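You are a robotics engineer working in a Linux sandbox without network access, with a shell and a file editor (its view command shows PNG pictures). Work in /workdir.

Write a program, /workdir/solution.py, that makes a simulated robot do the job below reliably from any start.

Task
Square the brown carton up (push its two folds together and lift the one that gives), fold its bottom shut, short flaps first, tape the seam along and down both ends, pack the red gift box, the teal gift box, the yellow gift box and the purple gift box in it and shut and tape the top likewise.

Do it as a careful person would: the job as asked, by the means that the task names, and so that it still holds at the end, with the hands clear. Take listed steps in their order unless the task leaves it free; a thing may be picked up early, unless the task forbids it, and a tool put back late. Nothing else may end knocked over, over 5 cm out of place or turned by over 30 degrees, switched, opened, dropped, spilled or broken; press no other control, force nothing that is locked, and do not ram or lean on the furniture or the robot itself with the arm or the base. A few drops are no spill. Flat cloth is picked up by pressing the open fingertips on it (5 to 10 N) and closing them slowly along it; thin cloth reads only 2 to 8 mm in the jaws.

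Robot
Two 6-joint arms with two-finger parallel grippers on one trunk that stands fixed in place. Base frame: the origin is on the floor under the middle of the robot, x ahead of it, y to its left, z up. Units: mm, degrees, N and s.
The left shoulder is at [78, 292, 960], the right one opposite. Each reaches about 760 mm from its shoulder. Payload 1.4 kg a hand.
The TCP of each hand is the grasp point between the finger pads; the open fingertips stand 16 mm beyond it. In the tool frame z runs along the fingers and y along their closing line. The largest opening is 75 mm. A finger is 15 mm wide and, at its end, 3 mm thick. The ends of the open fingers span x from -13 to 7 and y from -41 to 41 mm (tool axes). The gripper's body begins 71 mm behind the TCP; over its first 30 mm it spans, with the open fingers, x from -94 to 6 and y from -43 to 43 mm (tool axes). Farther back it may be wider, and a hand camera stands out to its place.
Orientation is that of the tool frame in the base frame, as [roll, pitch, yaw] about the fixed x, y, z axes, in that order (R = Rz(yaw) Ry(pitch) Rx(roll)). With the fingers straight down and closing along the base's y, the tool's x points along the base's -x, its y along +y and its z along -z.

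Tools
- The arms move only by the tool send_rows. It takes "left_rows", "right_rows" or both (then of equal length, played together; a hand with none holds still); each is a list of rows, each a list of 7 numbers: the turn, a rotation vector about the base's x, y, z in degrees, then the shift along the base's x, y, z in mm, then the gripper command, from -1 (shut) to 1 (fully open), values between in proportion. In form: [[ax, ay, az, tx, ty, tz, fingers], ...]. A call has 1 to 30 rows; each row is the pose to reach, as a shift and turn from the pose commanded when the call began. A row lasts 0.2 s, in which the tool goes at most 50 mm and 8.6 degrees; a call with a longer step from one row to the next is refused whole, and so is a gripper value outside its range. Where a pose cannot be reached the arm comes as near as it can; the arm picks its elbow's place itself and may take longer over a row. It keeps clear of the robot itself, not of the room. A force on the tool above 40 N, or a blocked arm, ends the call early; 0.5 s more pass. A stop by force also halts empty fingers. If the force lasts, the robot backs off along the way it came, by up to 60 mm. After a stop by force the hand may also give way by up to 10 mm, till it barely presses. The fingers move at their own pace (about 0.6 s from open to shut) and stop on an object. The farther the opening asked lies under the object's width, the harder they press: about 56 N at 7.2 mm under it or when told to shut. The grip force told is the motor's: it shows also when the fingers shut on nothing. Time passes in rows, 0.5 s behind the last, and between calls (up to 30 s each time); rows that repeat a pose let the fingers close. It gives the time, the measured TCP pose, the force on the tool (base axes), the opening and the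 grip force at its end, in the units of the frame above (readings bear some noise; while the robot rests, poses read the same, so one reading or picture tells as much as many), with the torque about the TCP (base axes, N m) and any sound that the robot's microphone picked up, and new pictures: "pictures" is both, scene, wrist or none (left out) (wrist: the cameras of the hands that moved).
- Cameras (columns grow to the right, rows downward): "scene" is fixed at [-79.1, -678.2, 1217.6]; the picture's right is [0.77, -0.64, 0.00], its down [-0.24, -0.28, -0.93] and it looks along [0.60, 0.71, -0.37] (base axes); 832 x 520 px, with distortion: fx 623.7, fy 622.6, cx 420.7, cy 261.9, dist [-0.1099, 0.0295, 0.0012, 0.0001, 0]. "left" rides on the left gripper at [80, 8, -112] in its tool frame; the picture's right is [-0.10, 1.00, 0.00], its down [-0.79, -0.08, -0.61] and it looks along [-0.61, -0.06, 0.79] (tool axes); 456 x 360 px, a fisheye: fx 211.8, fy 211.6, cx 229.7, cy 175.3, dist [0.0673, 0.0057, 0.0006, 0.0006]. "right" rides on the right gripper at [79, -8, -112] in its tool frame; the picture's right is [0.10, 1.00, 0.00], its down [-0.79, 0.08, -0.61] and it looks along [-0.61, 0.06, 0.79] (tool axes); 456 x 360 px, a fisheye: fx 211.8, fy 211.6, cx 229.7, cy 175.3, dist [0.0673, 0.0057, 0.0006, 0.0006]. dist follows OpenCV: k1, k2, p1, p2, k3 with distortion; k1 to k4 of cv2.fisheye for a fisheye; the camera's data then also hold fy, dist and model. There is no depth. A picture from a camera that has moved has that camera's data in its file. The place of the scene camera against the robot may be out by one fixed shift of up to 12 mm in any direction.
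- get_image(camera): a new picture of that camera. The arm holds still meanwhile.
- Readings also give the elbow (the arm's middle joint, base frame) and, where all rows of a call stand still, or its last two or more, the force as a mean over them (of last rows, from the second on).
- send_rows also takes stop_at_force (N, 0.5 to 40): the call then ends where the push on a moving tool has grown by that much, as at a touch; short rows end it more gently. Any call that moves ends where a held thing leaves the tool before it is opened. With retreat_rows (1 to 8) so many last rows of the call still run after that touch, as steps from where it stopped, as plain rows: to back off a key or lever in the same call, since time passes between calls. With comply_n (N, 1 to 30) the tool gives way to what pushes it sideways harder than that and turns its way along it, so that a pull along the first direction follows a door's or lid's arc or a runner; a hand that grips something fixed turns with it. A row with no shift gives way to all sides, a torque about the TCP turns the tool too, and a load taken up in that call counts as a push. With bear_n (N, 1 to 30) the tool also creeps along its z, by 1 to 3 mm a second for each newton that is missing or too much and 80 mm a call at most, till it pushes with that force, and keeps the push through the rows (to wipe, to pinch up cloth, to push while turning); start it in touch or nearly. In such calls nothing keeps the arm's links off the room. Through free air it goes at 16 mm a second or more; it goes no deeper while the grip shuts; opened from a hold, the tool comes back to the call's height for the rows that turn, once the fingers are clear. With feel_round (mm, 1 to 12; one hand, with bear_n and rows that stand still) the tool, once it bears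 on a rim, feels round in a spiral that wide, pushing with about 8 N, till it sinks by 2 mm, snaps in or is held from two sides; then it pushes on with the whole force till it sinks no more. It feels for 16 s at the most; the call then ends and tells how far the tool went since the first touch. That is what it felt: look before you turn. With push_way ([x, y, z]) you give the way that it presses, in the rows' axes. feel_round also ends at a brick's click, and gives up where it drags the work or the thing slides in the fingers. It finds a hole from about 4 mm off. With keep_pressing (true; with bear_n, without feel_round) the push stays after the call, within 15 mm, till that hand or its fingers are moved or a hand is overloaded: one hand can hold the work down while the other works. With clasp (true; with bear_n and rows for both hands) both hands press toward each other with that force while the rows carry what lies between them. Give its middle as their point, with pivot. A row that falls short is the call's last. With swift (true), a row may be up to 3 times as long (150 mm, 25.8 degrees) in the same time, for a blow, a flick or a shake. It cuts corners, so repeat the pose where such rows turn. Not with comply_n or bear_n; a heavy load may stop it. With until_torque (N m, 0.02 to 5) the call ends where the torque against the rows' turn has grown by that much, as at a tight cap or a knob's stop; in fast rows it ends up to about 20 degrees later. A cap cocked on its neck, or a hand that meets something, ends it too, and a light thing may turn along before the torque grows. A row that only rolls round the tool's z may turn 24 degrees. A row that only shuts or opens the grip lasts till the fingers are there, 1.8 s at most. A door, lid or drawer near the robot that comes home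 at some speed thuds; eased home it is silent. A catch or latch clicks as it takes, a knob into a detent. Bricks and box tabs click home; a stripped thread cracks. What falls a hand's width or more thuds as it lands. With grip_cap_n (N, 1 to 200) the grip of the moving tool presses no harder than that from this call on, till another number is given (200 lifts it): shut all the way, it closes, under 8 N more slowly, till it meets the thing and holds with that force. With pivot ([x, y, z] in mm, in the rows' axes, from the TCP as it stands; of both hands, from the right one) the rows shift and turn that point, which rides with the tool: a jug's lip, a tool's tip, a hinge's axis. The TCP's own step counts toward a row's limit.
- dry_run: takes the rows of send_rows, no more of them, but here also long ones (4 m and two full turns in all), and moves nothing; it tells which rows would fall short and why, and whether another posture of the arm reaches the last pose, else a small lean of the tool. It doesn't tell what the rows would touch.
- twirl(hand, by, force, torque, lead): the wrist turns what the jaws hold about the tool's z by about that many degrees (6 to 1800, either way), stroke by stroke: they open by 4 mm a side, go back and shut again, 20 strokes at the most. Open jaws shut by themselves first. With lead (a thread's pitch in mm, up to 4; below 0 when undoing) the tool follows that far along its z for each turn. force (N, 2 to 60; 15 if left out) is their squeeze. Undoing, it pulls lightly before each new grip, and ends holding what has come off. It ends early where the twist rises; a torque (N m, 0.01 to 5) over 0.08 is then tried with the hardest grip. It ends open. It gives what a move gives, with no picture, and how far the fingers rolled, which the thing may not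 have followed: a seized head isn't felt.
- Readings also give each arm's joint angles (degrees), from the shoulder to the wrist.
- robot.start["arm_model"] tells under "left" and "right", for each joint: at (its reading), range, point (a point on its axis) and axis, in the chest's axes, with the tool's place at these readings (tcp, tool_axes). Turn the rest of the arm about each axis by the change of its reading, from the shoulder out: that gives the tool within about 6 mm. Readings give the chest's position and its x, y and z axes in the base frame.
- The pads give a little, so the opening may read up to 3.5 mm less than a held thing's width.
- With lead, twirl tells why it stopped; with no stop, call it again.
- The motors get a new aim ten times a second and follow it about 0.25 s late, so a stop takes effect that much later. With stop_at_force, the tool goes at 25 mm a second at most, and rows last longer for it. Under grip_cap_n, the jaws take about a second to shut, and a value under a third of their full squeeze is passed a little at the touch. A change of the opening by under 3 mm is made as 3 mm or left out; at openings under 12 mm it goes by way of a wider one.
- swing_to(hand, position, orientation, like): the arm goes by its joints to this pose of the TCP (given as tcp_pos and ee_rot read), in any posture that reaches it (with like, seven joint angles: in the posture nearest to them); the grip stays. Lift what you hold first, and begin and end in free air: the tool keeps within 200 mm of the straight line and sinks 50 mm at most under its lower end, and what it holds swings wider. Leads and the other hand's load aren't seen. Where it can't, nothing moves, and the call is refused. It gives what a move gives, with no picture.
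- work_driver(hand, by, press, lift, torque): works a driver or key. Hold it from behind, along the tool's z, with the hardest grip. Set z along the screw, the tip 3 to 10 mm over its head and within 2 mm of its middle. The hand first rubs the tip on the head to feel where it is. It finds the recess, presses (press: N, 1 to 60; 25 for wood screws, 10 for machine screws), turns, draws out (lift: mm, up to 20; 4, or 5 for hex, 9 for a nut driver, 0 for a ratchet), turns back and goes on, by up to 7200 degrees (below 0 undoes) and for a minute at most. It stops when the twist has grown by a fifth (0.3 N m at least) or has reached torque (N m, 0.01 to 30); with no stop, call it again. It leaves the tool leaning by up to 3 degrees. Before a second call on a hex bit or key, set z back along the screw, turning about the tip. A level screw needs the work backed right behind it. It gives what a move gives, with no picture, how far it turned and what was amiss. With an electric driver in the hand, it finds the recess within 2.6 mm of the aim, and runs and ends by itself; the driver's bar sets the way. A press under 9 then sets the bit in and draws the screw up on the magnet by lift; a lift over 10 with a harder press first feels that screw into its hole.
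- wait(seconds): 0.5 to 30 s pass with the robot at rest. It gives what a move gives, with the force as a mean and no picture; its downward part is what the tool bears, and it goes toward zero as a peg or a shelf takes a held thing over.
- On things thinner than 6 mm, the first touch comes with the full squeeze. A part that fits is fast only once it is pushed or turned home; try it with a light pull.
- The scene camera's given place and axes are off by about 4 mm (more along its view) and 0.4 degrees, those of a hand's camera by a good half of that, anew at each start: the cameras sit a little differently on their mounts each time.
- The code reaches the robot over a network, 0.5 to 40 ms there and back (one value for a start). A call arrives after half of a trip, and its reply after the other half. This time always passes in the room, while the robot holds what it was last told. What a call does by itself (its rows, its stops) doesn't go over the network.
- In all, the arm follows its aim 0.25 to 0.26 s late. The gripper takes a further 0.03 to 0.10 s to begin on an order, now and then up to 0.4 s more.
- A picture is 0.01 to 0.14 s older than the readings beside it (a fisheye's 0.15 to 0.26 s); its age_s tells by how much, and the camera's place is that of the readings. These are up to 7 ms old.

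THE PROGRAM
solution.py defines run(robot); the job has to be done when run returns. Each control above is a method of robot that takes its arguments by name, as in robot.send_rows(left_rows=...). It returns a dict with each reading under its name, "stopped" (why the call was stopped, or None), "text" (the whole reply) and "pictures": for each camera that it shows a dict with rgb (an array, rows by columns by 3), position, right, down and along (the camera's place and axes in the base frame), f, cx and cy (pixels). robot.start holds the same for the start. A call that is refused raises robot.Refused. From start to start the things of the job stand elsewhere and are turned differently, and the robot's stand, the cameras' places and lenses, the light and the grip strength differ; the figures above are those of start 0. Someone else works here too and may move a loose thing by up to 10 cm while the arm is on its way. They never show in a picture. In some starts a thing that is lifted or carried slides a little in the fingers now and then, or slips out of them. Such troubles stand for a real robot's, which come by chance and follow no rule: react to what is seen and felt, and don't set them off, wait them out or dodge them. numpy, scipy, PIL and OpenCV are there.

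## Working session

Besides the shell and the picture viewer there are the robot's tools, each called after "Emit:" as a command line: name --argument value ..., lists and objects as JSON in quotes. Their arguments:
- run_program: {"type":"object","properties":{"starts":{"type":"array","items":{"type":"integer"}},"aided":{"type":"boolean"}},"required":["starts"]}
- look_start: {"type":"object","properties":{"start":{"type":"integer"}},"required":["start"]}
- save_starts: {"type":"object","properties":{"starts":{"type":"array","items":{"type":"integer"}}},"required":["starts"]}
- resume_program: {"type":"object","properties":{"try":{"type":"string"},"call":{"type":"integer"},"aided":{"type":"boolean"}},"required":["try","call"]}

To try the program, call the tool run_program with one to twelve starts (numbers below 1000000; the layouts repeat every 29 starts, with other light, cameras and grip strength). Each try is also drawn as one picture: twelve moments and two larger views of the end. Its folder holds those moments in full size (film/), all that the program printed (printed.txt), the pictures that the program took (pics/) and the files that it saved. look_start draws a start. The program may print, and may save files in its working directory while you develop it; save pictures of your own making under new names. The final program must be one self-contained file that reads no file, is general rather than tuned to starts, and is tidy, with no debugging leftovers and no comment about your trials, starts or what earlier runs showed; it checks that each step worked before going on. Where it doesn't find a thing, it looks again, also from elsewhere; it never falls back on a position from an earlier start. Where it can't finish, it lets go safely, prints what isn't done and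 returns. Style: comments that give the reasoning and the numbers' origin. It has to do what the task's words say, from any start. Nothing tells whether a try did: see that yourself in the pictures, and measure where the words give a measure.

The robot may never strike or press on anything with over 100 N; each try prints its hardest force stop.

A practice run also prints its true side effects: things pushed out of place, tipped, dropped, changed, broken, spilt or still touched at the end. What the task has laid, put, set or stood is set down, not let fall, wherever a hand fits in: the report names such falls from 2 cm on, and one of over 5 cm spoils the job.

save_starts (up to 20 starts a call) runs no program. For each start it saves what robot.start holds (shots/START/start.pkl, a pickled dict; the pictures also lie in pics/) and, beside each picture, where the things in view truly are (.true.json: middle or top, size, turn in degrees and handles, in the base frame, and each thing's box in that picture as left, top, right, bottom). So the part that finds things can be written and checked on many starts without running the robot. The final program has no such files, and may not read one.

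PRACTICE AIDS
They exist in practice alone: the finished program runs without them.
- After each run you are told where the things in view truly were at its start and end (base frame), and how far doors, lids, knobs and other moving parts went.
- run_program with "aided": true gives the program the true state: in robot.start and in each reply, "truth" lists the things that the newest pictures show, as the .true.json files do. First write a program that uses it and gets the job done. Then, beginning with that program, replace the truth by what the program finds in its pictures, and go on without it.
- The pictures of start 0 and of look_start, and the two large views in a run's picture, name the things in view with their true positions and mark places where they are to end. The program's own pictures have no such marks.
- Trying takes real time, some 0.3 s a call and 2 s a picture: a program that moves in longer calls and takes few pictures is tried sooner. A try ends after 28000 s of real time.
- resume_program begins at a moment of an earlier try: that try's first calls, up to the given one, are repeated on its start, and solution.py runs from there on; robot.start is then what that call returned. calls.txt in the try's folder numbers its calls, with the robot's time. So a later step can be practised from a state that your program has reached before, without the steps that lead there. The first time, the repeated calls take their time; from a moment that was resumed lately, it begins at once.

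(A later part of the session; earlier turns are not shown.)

```bash
cd /workdir; cp -r src dev/src_v7; cat dev/s.sh; dev/s.sh 100 | cut -c1-250; for s in 207 232; do grep -B8 -A3 "^CUT" runs/100_start$s/say.txt | cut -c1-220; done
```

```text
#!/bin/sh
# s.sh RUN : one line a start
for d in /workdir/runs/$1_*; do echo "${d##*start}: $(awk '/^== /{s=$2} /^TROUBLE/{printf "[%s: %s] ", s, substr($0,9,42)} /^DONE|^GIVE/{printf "%s", $0}' $d/say.txt)"; done
178: [pack1: not where it was: teal] DONE
206: [pack3: not where it was: purple] DONE
207: [tape: a move was cut short: right hand out of re] DONE
224: DONE
227: DONE
228: DONE
232: [tape2: a move was cut short: right hand out of re] DONE
233: DONE
238: DONE
249: [tape2: not where it was: gun] DONE
250: DONE
259: [pack0: not where it was: red] DONE
248 505s l(-75,48,13) e(3,1,7) F(1,-1,-13) o0 L90/16  
      (496,-142,866)y-52 BBF=90 FBF=90 LBF=91 RBF=92 RW=89 t90
250 507s r(-1,0,19) e(-6,0,1) F(-1,0,-7) o22  rip, rip
251 510s r(-36,0,20) e(-1,0,1) F(0,0,-7) o22  rip
252 513s r(-64,-1,20) e(1,-1,2) F(0,0,-7) o22  rip, rip
253 516s r(-90,-2,20) e(0,-2,1) F(0,0,-7) o22  rip
guard tape_off 7
254 518s r(-129,1,2) e(7,1,12) F(-4,-4,5) o22  rip
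CUT right hand out of reach, approached as far as the arm can row 9 (row 9: the arm would meet the other arm; short by 7.0 mm and 1.0 degrees)
255 519s l(-87,57,16) e(1,-1,5) F(0,0,-1) o0 r(-277,5,123) e(1,0,0) F(-1,0,-4) o22  
256 520s r(-277,2,102) e(1,-3,-21) F(0,1,-1) o22  
TROUBLE a move was cut short: right hand out of reach, approached as far as the arm can
664 1175s l(-75,49,13) e(3,2,7) F(1,-1,-14) o0 L92/15  
      (482,-161,792)y-56 BBF=90 BTF=90 FTF=90 LTF=90 RBF=90 RTF=91 RW=90 p(-1,-39,-58)0/0 t(-6,38,-58)0/0 t90
666 1177s r(-2,-1,19) e(-7,-1,1) F(0,0,-8) o22  rip, rip
667 1180s r(-39,-2,19) e(-4,-2,1) F(0,2,-9) o22  rip, rip
668 1183s r(-65,-1,19) e(0,-1,0) F(0,0,-7) o22  rip
669 1185s r(-89,-2,18) e(1,-2,0) F(-1,0,-7) o22  rip
guard tape_off 3
670 1188s r(-129,1,3) e(7,1,13) F(-3,-3,4) o22  rip
CUT right hand out of reach, approached as far as the arm can row 9 (row 9: the arm would meet the other arm; short by 6.0 mm and 1.0 degrees)
671 1188s l(-87,57,19) e(1,-1,6) F(0,0,-1) o0 r(-269,5,134) e(0,0,0) F(-1,0,-4) o22  
672 1189s r(-269,2,117) e(0,-3,-17) F(0,0,-1) o22  
TROUBLE a move was cut short: right hand out of reach, approached as far as the arm can
```

View /workdir/runs/100_start232/film.png

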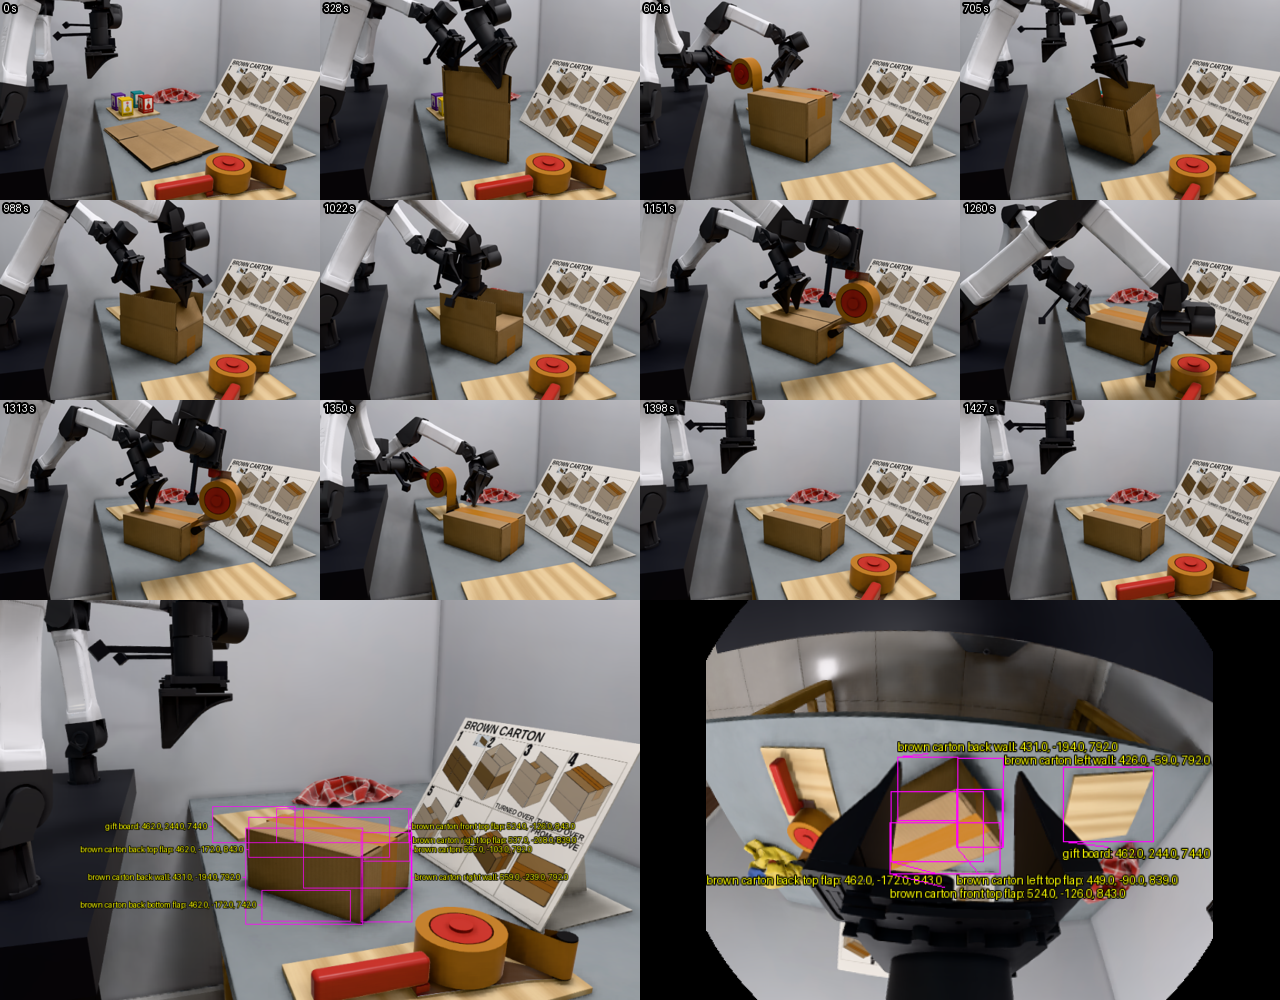

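```bash
cd /workdir; for d in runs/100_start*; do echo -n "${d##*start}: "; grep -E '^(press|guard|roller|sounds)' $d/say.txt | sed -E 's/\[\[.*//; s/guard //; s/roller (.*)/R\1/; s/  +/ /g' | tr '\n' '|' | cut -c1-420; echo; done
```

```text
178: fold_short 26|fold_short 20|fold_short 20|fold_short 22|R[-1.2 1.9 -1.4]|press 1.7 13.6 |tape_off 15|tape_off 27|R[-1.7 1.7 -0.5]|sounds [9 3]|fold_short 28|fold_short 28|R[-4.2 1.8 8.3]|press 3.4 10.8 |tape_off 9|tape_off 27|R[-8.1 1.7 5.8]|sounds [10 3]|

206: pull_square 30|pull_square 30|pull_square 30|grip 29|pull_square 29|fold_short 27|fold_short 24|fold_short 29|fold_short 23|R[-1.6 0.5 3.7]|press 1.6 14.8 |tape_off 24|R[-1.7 0.6 3.9]|sounds [11 3]|fold_short 27|fold_short 27|fold_short 29|fold_short 20|R[3.2 0.5 1. ]|press 2.0 13.2 |tape_off 14|R[3.2 0.5 0.8]|sounds [9 3]|

207: fold_short 28|fold_short 24|fold_short 23|fold_short 26|R[ 0.4 -0.2 0.5]|press 5.1 10.0 |tape_off 7|R[-4.6 -0.2 6. ]|R[ 1.1 -0.3 -0.6]|press 6.6 9.2 |tape_off 17|tape_off 26|R[ 0.8 -0.6 0.2]|sounds [10 3]|fold_short 29|R[-0.6 0.1 -4.3]|press 1.0 13.9 |tape_on 18|tape_off 6|tape_off 22|R[-0.8 -0.2 -4.3]|sounds [9 4]|

224: fold_short 28|fold_short 26|fold_short 19|R[ 1.6 1.4 -1.8]|press 1.8 13.9 |R[ 1.7 1.1 -2.2]|sounds [10 2]|fold_short 25|fold_short 25|fold_short 29|fold_short 28|R[2.1 1.2 0. ]|press 3.7 10.9 |tape_off 13|tape_off 23|cut 27|R[1.6 1.3 1.2]|sounds [9 3]|

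227: fold_short 27|R[-2.1 1.5 9. ]|press 1.0 13.4 |R[-2.2 0.7 9.3]|sounds [11 3]|fold_short 22|R[-2.3 1.3 11.1]|press 3.4 10.5 |tape_on 26|tape_off 17|tape_off 25|R[-2.5 1. 11.1]|sounds [9 3]|

228: R[-1. 1.4 9. ]|press 2.9 11.8 |R[-1.1 1.3 9.5]|sounds [10 2]|fold_short 25|fold_short 24|fold_short 28|fold_short 24|R[1.2 1.7 0.9]|press 2.9 11.3 |tape_off 18|tape_off 27|cut 28|R[0.8 1.3 1.8]|sounds [9 3]|

232: pull_square 23|pull_square 24|pull_square 24|pull_square 22|pull_square 20|grip 19|pull_square 19|fold_short 29|fold_short 21|fold_short 19|fold_short 25|R[-2.8 0.9 1.3]|press 1.8 13.8 |tape_off 27|R[-7.6 0.4 16.3]|sounds [10 2]|fold_short 26|fold_short 25|fold_short 28|fold_short 25|R[-3. 0.2 1.5]|press 2.4 12.5 |tape_on 22|tape_off 3|R[-3. 0.8 1.3]|R[-1.5 0.5 0.5]|press 4.8 9.9 |tape_off 7|tape_off 22|cut 30|R[-1.7

233: fold_short 29|fold_short 22|fold_short 19|fold_short 30|fold_short 24|R[0.8 2.3 1.2]|press 1.3 12.7 |tape_off 28|R[0.6 2.1 1.7]|sounds [11 2]|fold_short 29|fold_short 29|fold_short 24|R[2.1 1.9 1. ]|press 1.7 14.2 |tape_off 16|tape_off 26|cut 29|R[2.1 2. 1. ]|sounds [10 3]|

238: pull_square 30|grip 29|pull_square 29|R[-5.2 2. 9.3]|press 3.1 11.5 |tape_off 25|R[-5.3 1.6 9.6]|sounds [11 3]|fold_short 28|fold_short 27|fold_short 29|R[-4.3 1.8 6.4]|press 6.7 8.4 |tape_off 11|R[-4.7 1.6 7.4]|sounds [9 3]|

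249: pull_square 27|pull_square 27|pull_square 28|pull_square 26|pull_square 24|grip 24|pull_square 24|fold_short 28|R[-0.5 1.2 2.2]|press 1.4 13.0 |R[-13.6 1.4 13.2]|sounds [10 1]|fold_short 28|R[ 0.4 1.4 -2.4]|press 1.2 15.0 |tape_off 22|R[ 0.5 1.2 -2.5]|sounds [9 4]|

250: fold_short 19|R[-6.8 2.2 2.3]|press 3.8 12.1 |tape_off 14|tape_off 18|tape_off 25|cut 20|cut 22|R[-6.9 1.8 2.2]|sounds [10 2]|fold_short 30|fold_short 30|fold_short 28|R[-2.5 2. 10.7]|press 5.3 10.2 |tape_on 28|tape_off 6|tape_off 16|tape_off 25|cut 21|R[-2.7 2. 11.2]|sounds [10 3]|

259: fold_short 26|fold_short 22|fold_short 18|R[ 1.4 -0.2 0.4]|press 1.6 14.5 |R[ 0.9 -0.1 1.7]|sounds [10 2]|fold_short 22|fold_short 22|fold_short 26|fold_short 24|R[ 3.5 -0.1 -0.3]|press 2.7 12.1 |tape_on 22|tape_off 14|tape_off 25|cut 29|R[ 3.6 0. -0.6]|sounds [10 3]|
```

```bash
cd /workdir; wc -l src/*; ls dev | head -100
```

```text
   353 src/a_geometry.py
   295 src/b_motion.py
   140 src/c_things.py
   303 src/d_vision.py
   325 src/e_eyes.py
  1021 src/f_steps.py
  2437 total
__pycache__
all.py
all.txt
base.py
build.py
cal_13.pkl
cal_20.pkl
calfit.py
calfit2.py
col.py
crop.py
e1.py
e2.py
e3.py
ed.py
em.py
em2.py
em3.py
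em4.py
end.py
exp.py
exp_main.py
exp_plate.py
exp_self.py
f.sh
fake.py
g.sh
gs.py
gs2.py
gs3.py
gs4.py
gunkin.py
harness.py
job.py
kin.py
l.sh
lay.py
layouts.pkl
layouts.py
lib.py
lk.py
m0.png
m1.png
m2.png
map.py
mont.py
obs_065_start18.pkl
obs_065_start20.pkl
obs_066_start4.pkl
ov.py
overlay.py
pic.py
pk.py
plan.py
probe.pkl
prof.py
rig0.py
rig1.py
s.sh
snap
snap.py
some.py
some2.py
src_v1
src_v2
src_v3
src_v4
src_v5
src_v6
src_v7
st
states
sv.py
t.sh
t1.py
t10.py
t11.py
t12.py
t13.py
t14.py
t15.py
t16.py
t17.py
t18.py
t19.py
t2.py
t20.py
t21.py
t22.py
t23.py
t24.py
t25.py
t26.py
t27.py
t28.py
t29.py
t3.py
t30.py
t31.py
t32.py
```

```bash
cd /workdir; cat src/f_steps.py | sed -n 1,420p
```

```text
# ---------------------------------------------------------------- the job

TRIES = 8

# The right hand while it lifts the fold, in the flat carton's frame: the pad of its outer finger is the ramp.
RAMP_AT = -60  # along the fold: at the wall's near end, away from the gun's roll
RAMP_POINT, RAMP_CLEAR = np.array([0, -37.5, 16]), (250, RAMP_AT - 10, 145)
RAMP_START, RAMP_END = frame((-0.65, 0.2, -1), -Y), frame((-0.68, 0.21, -0.7), np.array([-0.14, -0.98, -0.15]))


def lifting(corner):
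    """The ramp's place under the right wall, and the hand's orientation."""
    R = turn(rotvec(RAMP_END @ RAMP_START.T) * np.clip((corner - 15) / 45, 0, 1)) @ RAMP_START
    return np.array([110 + 142 * cosd(corner), RAMP_AT, 142 * sind(corner) - 4 * cosd(corner)]), R


STUCK_SHUT = 4.5  # at a smaller corner angle, no finger fits between the layers
SLIDING = 0.35  # friction of the carton on the table
PIN_AT, AJAR = 18, 34  # the left hand's place along the ledge, and the corner angle of the first lift
FLAT_MIDDLE = np.array([75, 0, 0])
FLAT_RIM = [(u, v, 0) for u in np.linspace(-113, 263, 15) for v in np.linspace(-127, 127, 11) if abs(u - 75) > 180 or abs(v) > 120]

# Ways to pinch a flap, in its frame (along the hinge, normal, toward the edge).
PINCHES = np.array([frame((sind(a), 0, -cosd(a)), s * X) for a in range(-60, 61, 5) for s in (1, -1)])
PINCH_AT = 57  # from the hinge: the pads lie wholly on the flap

# What the jaws read on a thing, and the force of the grip.
ON_FLAP, ON_HANDLE, ON_GIFT = ((1.5, 15), 25), ((17, 28), 200), ((47, 58), 30)

CREASE = 260  # N mm that bend a short flap's crease
PUSH_AT = 57  # from a short flap's hinge
# Ways to pinch a long flap's left end, and where (along the hinge, and from it).
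END_PINCHES, END_AT = np.array([frame((cosd(a), 0, -sind(a)), -Z) for a in range(-15, 41, 5)]), (-102, 63)
FOLDED = 82, 78, 74, 70  # at the first, the lower finger meets the end wall's rim
LOCKING = 36  # from here on, a long flap keeps the short ones down
SPRUNG = 0.6  # the share of its bend that a crease keeps


def gun_grip(side, lean, roll=0):
    """The hand on the gun's handle, in the gun's frame, as near to the roll of tape as it fits. Side 1 has its camera toward the nose."""
    return np.array([-188 if side > 0 else -226, 33, -6.0]), about(0, roll) @ frame((sind(lean), 0, -cosd(lean)), side * X)


WORKING_GRIP = gun_grip(1, 12)
ON_WALL, ON_TOP = 113.5 + ROLLER, 5.8 + ROLLER  # the roller's middle when it touches the carton
# Where the left hand presses while the roller runs down the left wall. The roller's 6 to 8 N try to
# turn the carton about that point, and the table's friction bears 10 N so near to the seam; the roll passes by 2 cm.
PRESS_AT = -78, 47


def on_gun(gun, grip):
    origin, axes = gun_frame(gun)
    return Way(origin + axes @ grip[0], axes @ grip[1], point=ZERO)


# The gifts go into the left end, so that the right flap can be bent in past square beside them.
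# (u, n, and the way in which the gift is tilted: the fingers thicken upward and must miss the flaps)
SLOTS = [(-76, 40, (0, -14)), (-4, 40, (0, -14)), (-75, -38, (14, 0)), (-1, -38, (0, 0))]
GIFT_GRIP = GIFT[2] - 10  # the TCP over the gift's foot
GIFT_BALLS = np.array([(0, 0, z, 38) for z in (30, 46)], float)
OVER_GIFTS = 95
LEANS, ASLANT = range(-24, 49, 6), (-54, -48, -42, 42, 48, 54)  # about the closing line, toward the camera


def slot_path(box, slot):
    """Poses of a gift from over the rim down to the floor.

    It enters nearer to the middle, and tilted toward the robot: so high, the hand can't point down."""
    u, n, tilt = slot
    tilt, entry = box.axes @ [*tilt, 0], -18 * box.N
    edge, up = tilt / max(norm(tilt), 1) * GIFT[0] / 2, Z * GIFT[2] / 2
    centre = box.point(u, n, -2 * HALF_HEIGHT[SHORT] + BOARD / 2) + edge + turn(np.cross(Z, tilt)) @ (up - edge)
    inward = box.axes @ [12 * (u < -50), -12 * np.sign(n), 0]
    turns = [turn(np.cross(Z, between(tilt, entry, f))) for f in (1, 0.55, 0.2, 0, 0)]
    return [(centre + height * Z + share * inward - T @ up, T @ box.axes) for T, height, share in zip(turns, (205, 140, 95, 55, 0), (1, 1, 0.3, 0, 0))]


def on_gift(pose, grip, opening=None):
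    foot, axes = pose
    return Way(foot + axes[:, 2] * GIFT_GRIP, axes @ grip, opening, point=ZERO)


def gift_grips(arm, poses, blocks, opening=75, leans=LEANS):
    """Ranking of the grips, in the gift's frame, that can follow its poses."""
    stops = [Stop(foot + axes[:, 2] * GIFT_GRIP, axes, blocks) for foot, axes in poses]
    return merged({lean: arm.rank(stops, lambda G: np.full(len(G), abs(lean) / 12), among=yawed(np.arange(4) * 90) @ DOWN @ about(1, -lean),
                              point=ZERO, opening=opening) for lean in leans})


def flap_frame(box, sign, u, fold, out=PINCH_AT):
    hinge, outward, _ = box.flap(LONG, sign, fold)
    return hinge + box.U * u + outward * out, np.array([box.U, np.cross(outward, box.U), outward]).T


class Job:
    def __init__(self, robot):
        self.arms = Arms(robot)
        self.eyes = Eyes(robot, self.arms)
        self.box = None  # the carton as last seen, or as a step should have left it
        self.maybe = []  # what else may have become of it in that step
        self.berth = None  # where it is to stand
        self.moves = 0  # how often it has been moved back there
        self.strips = 0  # seams taped
        self.tied = False  # whether the tape joins the gun to the carton
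        self.filled = {}  # {gift: slot}
        self.carried = {}  # {hand: (name, the place it came from, grip)}
        self.home = None  # where the gun lay before it was touched

    # -------- what comes next

    def to_do(self):
        """The steps that the pictures and the touch don't yet show as done, in their order: [(what, how)]."""
        box, taped = self.box, self.strips > 0
        braced = taped or min(box.flaps[:2]) > 75  # it can't be sheared any more
        near, far = (fold > 35 for fold in box.flaps[2:])  # then the two fingertips that hold them for the tape reach round both edges
        astray = box.upright and self.strips < 2 and self.moves < 3 and apart(box.centre, box.yaw, self.berth.centre, self.berth.yaw) > 30
        gun = self.eyes.places.get("gun")
        steps = [("open the flat carton", self.open_up, taped or box.upright or box.corner > 45),
                 ("stand it on its end", self.stand_up, taped or box.upright),
                 ("square it up", self.pull_square, braced or box.corner > 84 and not astray),
                 ("move it back to its place", self.move_back, not astray),
                 ("fold the bottom's short flaps", self.fold_bottom_short, braced),
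                 ("fold the bottom's far flap", partial(self.fold_long, 1), taped or far),
                 ("fold the bottom's near flap", partial(self.fold_long, -1), taped or near),
                 ("tape the bottom", self.tape, taped),
                 ("tip the carton over", self.tip_over, box.sealed),
                 ("stand it on its bottom", self.stand_up, box.sealed and box.upright),
                 *[(f"pack the {name} gift box", partial(self.pack, name), name in self.filled) for name in GIFTS],
                 ("fold the top's short flaps", self.fold_top, box.sealed and (far or min(box.flaps[:2]) > 75)),
                 ("fold the top's far flap", partial(self.fold_long, 1), box.sealed and far),
                 ("fold the top's near flap", partial(self.fold_long, -1), box.sealed and near),
                 ("tape the top", self.tape, self.strips > 1),
                 ("put the tape gun back", self.return_gun, not self.home or gun and apart(*gun[:2], *self.home[:2]) < 25)]
        return [(what, how) for what, how, done in steps if not done]

    def attempt(self, step):
        self.maybe = []
        try:
            step()
        except Trouble as trouble:
            print("Trouble:", trouble)
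            note('TROUBLE', trouble); self.eyes.peek('scene', 'right', 'left')  # DEV
            self.let_go()
        self.look()

    def let_go(self):
        """After trouble: stop pushing, back off, and put back what the hands still carry."""
        for last in False, False, True:
            try:
                return self.come_away()
            except Trouble as trouble:
                print("Trouble:", trouble)
                note('TROUBLE', trouble)  # DEV
                if last:
                    raise

    def come_away(self):
        arms = self.arms
        for h in [h for h in self.carried if arms.lost(h)]:
            name, place, _ = self.carried.pop(h)
            below = arms.pose(h)[0] + arms.pose(h)[1] @ arms.held[h].centre
            arms.held[h] = NOTHING
            if name in GIFTS and all(np.abs(self.box.local(below)[:2]) < np.flip(INSIDE) / 2 - 15):  # it has fallen in
                self.filled[name] = SLOTS[len(self.filled)]
            else:
                self.eyes.places[name] = self.eyes.ground(place._replace(foot=below))
                self.eyes.missing.add(name)
        arms.relax()
        arms.go({h: Way(*arms.pose(h), point=ZERO) for h in SIDE})
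        gripping = [h for h in SIDE if h not in self.carried and arms.opening[h] == 0 and arms.width(h) > 1.5]
        if gripping:
            arms.go({h: arms.way[h]._replace(opening=min(arms.width(h) + 28, 75)) for h in gripping}, dwell=3)
        for h in SIDE:
            arms.back_off(h, self.around() + self.box.blocks(), 20 if self.box.upright else 55)
        if self.tied and self.carried:
            self.tied = False  # it is tried only once
            self.travel(left=ASIDE["left"])
            over = [self.gun(u, ON_TOP + 30, tilt) for u, tilt in ((self.box.local(arms.pose("right")[0])[0], 10), (-60, 40))]
            arms.go({"right": over + [self.gun(-ON_WALL - 10, a, self.far_lean()) for a in (ON_TOP + 10, -50)]})
            self.cut()
        self.tied = False
        arms.rise([box.hull(FLAP + 8) for box in (self.box, *self.maybe)])  # the flaps may stand anyhow
        for h, (name, place, grip) in list(self.carried.items()):
            self.put_gun() if name == "gun" else self.set_down(h, place, grip)

    def give_up(self):
        """Leaves the gun where it lay and the hands clear, as far as that can be done."""
        for step in self.let_go, self.return_gun, partial(self.travel, **PARK):
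            try:
                step()
            except (Trouble, self.arms.robot.Refused) as trouble:
                print("Trouble:", trouble)

    # -------- getting about

    def around(self):
        return ROOM + self.eyes.blocks()

    def travel(self, pace=42, **goals):
        self.arms.travel(goals, self.around() + (self.box.blocks() if self.box.upright else [self.box.hull()]), pace)

    def approach(self, pace=42, **goals):
        """Travel to the carton, and make sure from there that it is where the hands expect it."""
        self.travel(pace, **goals)
        self.eyes.sight(list(goals), self.box)

    def look(self):
        """With both hands out of the way, see where the carton has got to."""
        self.travel(**PARK)
        self.box = self.eyes.look([self.box, *self.maybe])

    def spot(self, length, width, yaw, wish, room=12, overhang=15):
        """The free place nearest to `wish` for a footprint of this size."""
        x, y = np.meshgrid(np.arange(330, 640, 5.0), np.arange(-330, 20, 5.0))
        centres = np.c_[x.ravel(), y.ravel(), np.full(x.size, TABLE + 4)]
        k = np.linspace(-0.5, 0.5, 9)
        rim = np.array([(a * length, b * width, 0) for a in k for b in k if max(abs(a), abs(b)) == 0.5]) @ yawed(yaw).T
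        points = centres[:, None] + rim
        free = floor_room(points, self.eyes.blocks())
        cost = norm(centres[:, :2] - wish) + 5 * shortfall(free, room) + 2 * shortfall(points[..., 0].min(1), self.eyes.edge - overhang)
        note('spot', centres[cost.argmin()], free[cost.argmin()])  # DEV
        return centres[cost.argmin(), :2]

    def work_spot(self, sealed):
        """(x, y, yaw) at which both arms reach round the standing carton, with room for the gun at its left end.

        Sealed, it stands lower: farther out, the gun and the left wrist then clear the robot's plate."""
        x, yaw = (490, -54) if sealed else (450, -50)
        U = yawed(yaw)[:2, 0]
        return *(self.spot(227 + 24, 157, yaw, np.array([x, -145]) - 12 * U, overhang=55) + 12 * U), yaw

    # -------- squaring

    def lie_cost(self, x, y, yaw):
        """How badly a place suits for squaring, for arrays of places of the flat carton: 0 is good."""
        axes, origin = yawed(yaw), np.stack([x, y, np.full_like(x, TABLE + BOARD)], -1)
        spots = lambda points: origin[:, None] + np.array(points, float) @ np.swapaxes(axes, 1, 2)
        arm = self.arms["right"]
        reach = lambda p, R: arm.inverse(spots([p])[:, 0] - axes @ R @ RAMP_POINT, axes @ R)
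        cost = shortfall(reach(*lifting(50))[1], 14) + shortfall(reach(RAMP_CLEAR, RAMP_START)[1], 6)
        cost += shortfall(clearance(arm.body(reach((268, RAMP_AT, 0), RAMP_START)[0], 75)[:, TIPS:], self.around()[1:]), 14)
        cost += shortfall(spots([(0, -125, 0)])[:, 0, 0], 348)  # nearer, the left hand is cramped by the robot's plate
        cost += 3 * shortfall(floor_room(spots(FLAT_RIM + [(280, RAMP_AT + v, 0) for v in (-15, 15)]), self.eyes.blocks()), 8)
        cost += shortfall(clearance(dots(spots([(-110, v, 70) for v in range(-120, 121, 20)])), self.eyes.blocks()), 45) / 8
        return cost + shortfall(spots([(u, -127, 0) for u in (0, 260)])[..., 0].min(1), self.eyes.edge + 5) / 4

    def shift_flat(self):
        """Slide the flat carton to where both hands can work on it; returns False if it lies well enough."""
        arms, flat = self.arms, self.box
        grid = np.meshgrid(np.arange(440, 561, 10.0), np.arange(-210, -29, 5.0), np.arange(-108, -73, 4.0))
        places = np.vstack([flat.pose()[:3], np.stack(grid, -1).reshape(-1, 3)])
        bad = self.lie_cost(*places.T)
        k = np.argmin(bad + norm((places - places[0]) * [1, 1, 2]) / 8)
        note('lie', bad[0], bad[k], places[k])  # DEV
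        if bad[0] < bad[k] + (40 if flat.corner < STUCK_SHUT else 400) or flat.corner > 20:  # pressing on it shuts it again
            return False

        def on_it(points, f, bow):
            """Where these points of the carton are on its way, which bows out to miss the boards."""
            first, last = (np.array([x, y, TABLE + BOARD]) + yawed(yaw) @ FLAT_MIDDLE for x, y, yaw in places[[0, k]])
            return between(first, last, f) + 4 * f * (1 - f) * bow + (points - FLAT_MIDDLE) @ yawed(between(*places[[0, k], 2], f)).T

        bow = min((np.array([x, y, 0]) for x in (-30, 0, 30) for y in range(-60, 61, 15)), key=lambda bow: norm(bow) / 5
                  + shortfall(floor_room(np.array([on_it(FLAT_RIM, f, bow) for f in (0.2, 0.4, 0.6, 0.8)]), self.eyes.blocks()), 6).sum())

        # Two fingertips press on it, far enough apart to turn it: their pads hold better than the table does.
        tip = lambda h, f: on_it(FLAT_MIDDLE + [SIDE[h] * 145, -70, 2 * BOARD], f, bow)
        chosen, _ = choose_both(**{h: arms[h].rank([Stop(tip(h, f) + z * Z, blocks=self.around()) for f in (0, 0.5, 1) for z in (0, 40)],
                                                   lambda G: angle(G[..., 2], -Z) ** 2 / 10) for h in SIDE})

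        def ways(f, up=0, press=0, drag=0.0):
            return {h: Way(tip(h, f) + up * Z, chosen[h], 0, press * (drag * unit(tip(h, f + 0.01) - tip(h, f)) - Z)) for h in SIDE}

        self.approach(**ways(0, 45))
        self.maybe = [Carton.lying(*places[k], FLAT)]
        arms.settle(ways(0, 14))
        arms.go(together([ways(0, press=2), ways(0, press=6)]), pace=6)
        arms.go(together([ways(f, press=6, drag=SLIDING) for f in np.linspace(0, 1, 7)]), pace=8, learn=0.8, free=dict.fromkeys(SIDE, Z), slack=35)
        arms.go(ways(1, press=6, drag=SLIDING), pace=8)
        arms.relax()
        arms.go(together([{h: w._replace(at=arms.at(h)) for h, w in ways(1).items()}, ways(1, 50)]), pace=12)
        self.box = self.maybe[0]
        return True

    def open_up(self):
        """Push the right fold toward the left one and lift it, while the left hand keeps the lower layer down.

        The lower layer shows only as a ledge of 4 mm. Only a steep finger holds on that, and a steep
        hand is in the rising flaps' way: so the first time the carton is opened only a little, and
        the second time the gap that it has kept lets a slanting finger in."""
        for _ in range(3):
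            if not self.shift_flat():
                break
            self.look()
        arms, flat, ajar = self.arms, self.box, self.box.corner > STUCK_SHUT
        U, V = flat.U, -flat.A
        axes, origin = np.array([U, V, Z]).T, flat.wall(LONG, -1)[0] + Z * BOARD / 2
        at = lambda u, v, z: origin + axes @ [u, v, z]
        opened = lambda corner: Carton.lying(*(origin + 4 * V)[:2], flat.yaw, corner)
        swept = lambda c: np.array([(*at(-110 + r * cosd(c), v, r * sind(c)), 4) for r in range(30, 151, 20) for v in range(-120, 121, 30)])
        most = max([c for c in range(90, 121, 2) if clearance(swept(c), self.eyes.blocks()) > 12] + [90]) + 3
        lean, inmost, above, strict, out = (45, -116, 6, 0.06, (-150, 150)) if ajar else (24, -124, 4, 1, (-142, 50))

        def ramp(u, z, force=ZERO):
            return Way(at(u, RAMP_AT, z), axes @ RAMP_START, 75, force, RAMP_POINT)

        def lift(corner, force=1.5):
            p, R = lifting(corner)
            deeper = ajar * (6 + corner / 15) * (U * cosd(corner) + Z * sind(corner))  # at the fold, the tip would slip between the flaps
            return Way(at(*p) - deeper, axes @ R, 75, force * (Z * cosd(corner) - U * sind(corner)), RAMP_POINT)

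        def unlike(G):
            slant = np.degrees(np.arctan2(G[..., 2] @ V, -G[..., 2, 2]))
            return strict * ((slant - lean) ** 2 / 4 + 150 * (G[..., 1] @ U) ** 2) + 8 * (G[..., 2] @ U) ** 2

        for widest in range(most, 92, -8) if ajar else [AJAR]:  # as wide as the two hands leave each other room for
            sweep = Block(at(40, 0, 0), axes, (540, 254, 300 * sind(min(widest, 90)) + 7))
            passing = arms.along("right", [lift(c, 0) for c in np.linspace(widest / 2, widest, 4)])
            stops = [Stop(at(PIN_AT, v, z), blocks=self.around(), near=[sweep]) for v, z in ((inmost, 0), (-148, 0), (-142, 50), out)]
            R, room = arms["left"].choose(stops, unlike, want=6, other=passing)
            if room > -2:
                break
        note('widest', widest)  # DEV
        if room < -7:
            raise Trouble("the left hand finds no room to hold the lower layer")

        def pin(v, z, force=0):
            return Way(at(PIN_AT, v, z), R, 0, force * (0.2 * V - Z))

        self.approach(left=pin(-142, 50), right=ramp(272, 60))
        self.maybe = [opened(corner) for corner in (FLAT, 7, 20, 45, 65)]
        arms.settle({"left": pin(-142, 30), "right": ramp(272, 40)})
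        if not ajar:  # the upper layer's top tells the fingertip's true height
            top = (110 + PIN_AT) * sind(FLAT) + BOARD
            arms.go({"left": pin(-110, top + 12), "right": ramp(272, 8)}, pace=10, learn=0.8)
            arms.go({"left": pin(-110, top, 3)}, pace=5, dwell=2)
            arms.nudge["left"] = arms.nudge["left"] + Z * (at(0, 0, top) - arms.at("left"))[2]
            note('touch', arms.nudge["left"])  # DEV
            arms.go({"left": [pin(-112, top + 10), pin(-148, top + 8)]}, pace=10)
        arms.go({"left": pin(-148, 5), "right": ramp(272, 8)}, pace=10, learn=0.8)

        # Friction holds the hand off by millimetres, by the way it comes: so it takes a run-up until that ends at the right height.
        for _ in range(4):
            arms.go({"left": [pin(-148, above), pin(-135, above)], "right": [ramp(272, 0, -2 * Z)] * 2}, pace=5, learn=0.8, free={"right": Z})
            if abs(arms.at("left")[2] - origin[2] - above) < 1.5:
                break
        arms.go({"left": pin(inmost, above)}, pace=4)  # against the upper flap's edge, which pushes the carton a little
        arms.go({"left": [pin(inmost + 3, 0, force) for force in (1, 4, 9)]}, pace=4)
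        height = arms.at("left")[2] - origin[2]
        note('ledge', height)  # DEV
        if not ajar and not -2 < height < 5:  # the table is 3.5 mm lower, the upper layer 8 mm higher
            raise Trouble("the left fingertip has missed the lower layer")

        arms.go({"right": ramp(246, 0, -1.5 * Z - 2 * U) if ajar else ramp(252, 0, -1.5 * Z - 4 * U)}, pace=4)
        arms.go({"right": [lift(c) for c in np.linspace(0, AJAR, 4)]}, pace=8, learn=0.8, slack=30)
        if ajar:
            arms.go({"right": [lift(c) for c in np.linspace(AJAR, widest, 10)]}, pace=12)
            arms.wait(9)  # a crease keeps more of its bend when it is held
            self.eyes.peek()  # DEV
            arms.go({"right": [lift(c, 0) for c in np.linspace(widest, widest / 2, 7)]})
            self.eyes.peek('scene', 'right')  # DEV
            away = [lift(widest / 2, 0), ramp(0, 0)._replace(at=at(*RAMP_CLEAR))]
        else:
            arms.go({"right": lift(AJAR)}, dwell=25)
            self.eyes.peek()  # DEV
            arms.go({"right": [lift(c, 0) for c in np.linspace(AJAR, 3, 4)]}, pace=12)
            away = [ramp(274, 10), ramp(274, 60)]
        arms.relax()
        arms.go({"left": [pin(inmost, 2), pin(-146, 8), pin(*out)], "right": away[:1] + away})
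        self.eyes.peek('scene', 'left')  # DEV
        self.box = opened(0.58 * widest if ajar else 12)

    def stand_up(self):
        """Pinch the upper flap of the lying carton and turn it onto its far end, at the work place.

        The hand cannot lie level so near the robot: it comes down at the pitch `first`, and turns
        less than the carton does. The flap's crease takes up the difference."""
        arms, box = self.arms, self.box
        goal = self.berth = Carton.standing(*self.work_spot(box.sealed), box.corner, box.sealed)
        depth, half = goal.centre[2] - TABLE, box.centre[2] - TABLE
        steepest, free = 76, 66  # from `free` on, the carton stands on its far edge and drops onto its end

        def held(t, u, first):
            f = min(t / free, 1)
            U, ahead, _ = yawed(between(box.yaw, goal.yaw, ease(f))).T
            edge = between(box.centre - box.A * depth - Z * half, goal.centre - goal.N * half - Z * depth, ease(f))
            lift = 10 * np.sqrt(abs(np.sin(np.pi * f))) - 3 * (t > free)
            centre = edge + turn(-U * t) @ (Z * half - ahead * depth) + Z * lift
            return flap_frame(box.but(centre=centre, U=U, A=turn(-U * t) @ -ahead), 1, u, t - between(first, steepest, f))

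        def around_edge(u, first):
            """Where the open jaws have the flap, which is still level, between them."""
            p, F = held(0, u, first)
            return flap_frame(box, 1, u, 0)[0] + (FLAP - PINCH_AT) * (box.A - F[:, 2]) + 17 * np.tan(np.radians(first)) * unit(Z - F[:, 2] * F[2, 2])

        options = []
        for u, first in ((u, first) for u in (-50, -25, 0, 25) for first in (18, 26, 35)):
            frames = [held(t, u, first) for t in (0, 20, 40, 60, 75, 90)]
            stops = [Stop(p, F @ frames[0][1].T, self.around()) for p, F in frames]
            stops += [Stop(around_edge(u, first) + d * frames[0][1][:, 2], np.eye(3), self.around() + box.blocks((1, LONG, 1))) for d in (0, 50)]
            stops += [stops[5]._replace(at=stops[5].at + z * Z, blocks=goal.blocks((1, LONG, 1))) for z in (0, 50)]
            best = arms["right"].rank(stops, lambda G: (G[..., 2] @ box.U) ** 2 * 6, among=frames[0][1] @ PINCHES, point=ZERO, opening=46)
            balance = u + 75 * cosd(box.corner)  # how far the pinch is from above the carton's middle
            options.append((best.cost[0] + abs(balance) / 15 + first / 8, best.room[0], u, first, frames[0][1].T @ best.R[0]))
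        cost, room, u, first, grip = min(options, key=lambda o: o[0])
        note('stand', cost, room, u, first, grip.round(2).tolist())  # DEV
        if room < -3:
            raise Trouble("no way to turn the carton up")

        def way(t):
            p, F = held(t, u, first)
            return Way(p, F @ grip, point=ZERO)

        inside = way(0)._replace(at=around_edge(u, first), opening=46)
        before = inside._replace(at=inside.at - 50 * inside.R[:, 2])
        self.approach(right=before._replace(at=before.at + 15 * Z))
        arms.settle({"right": before})
        arms.go({"right": inside}, pace=10, learn=0.5)
        self.eyes.peek()  # DEV
        self.maybe = [box, goal]
```

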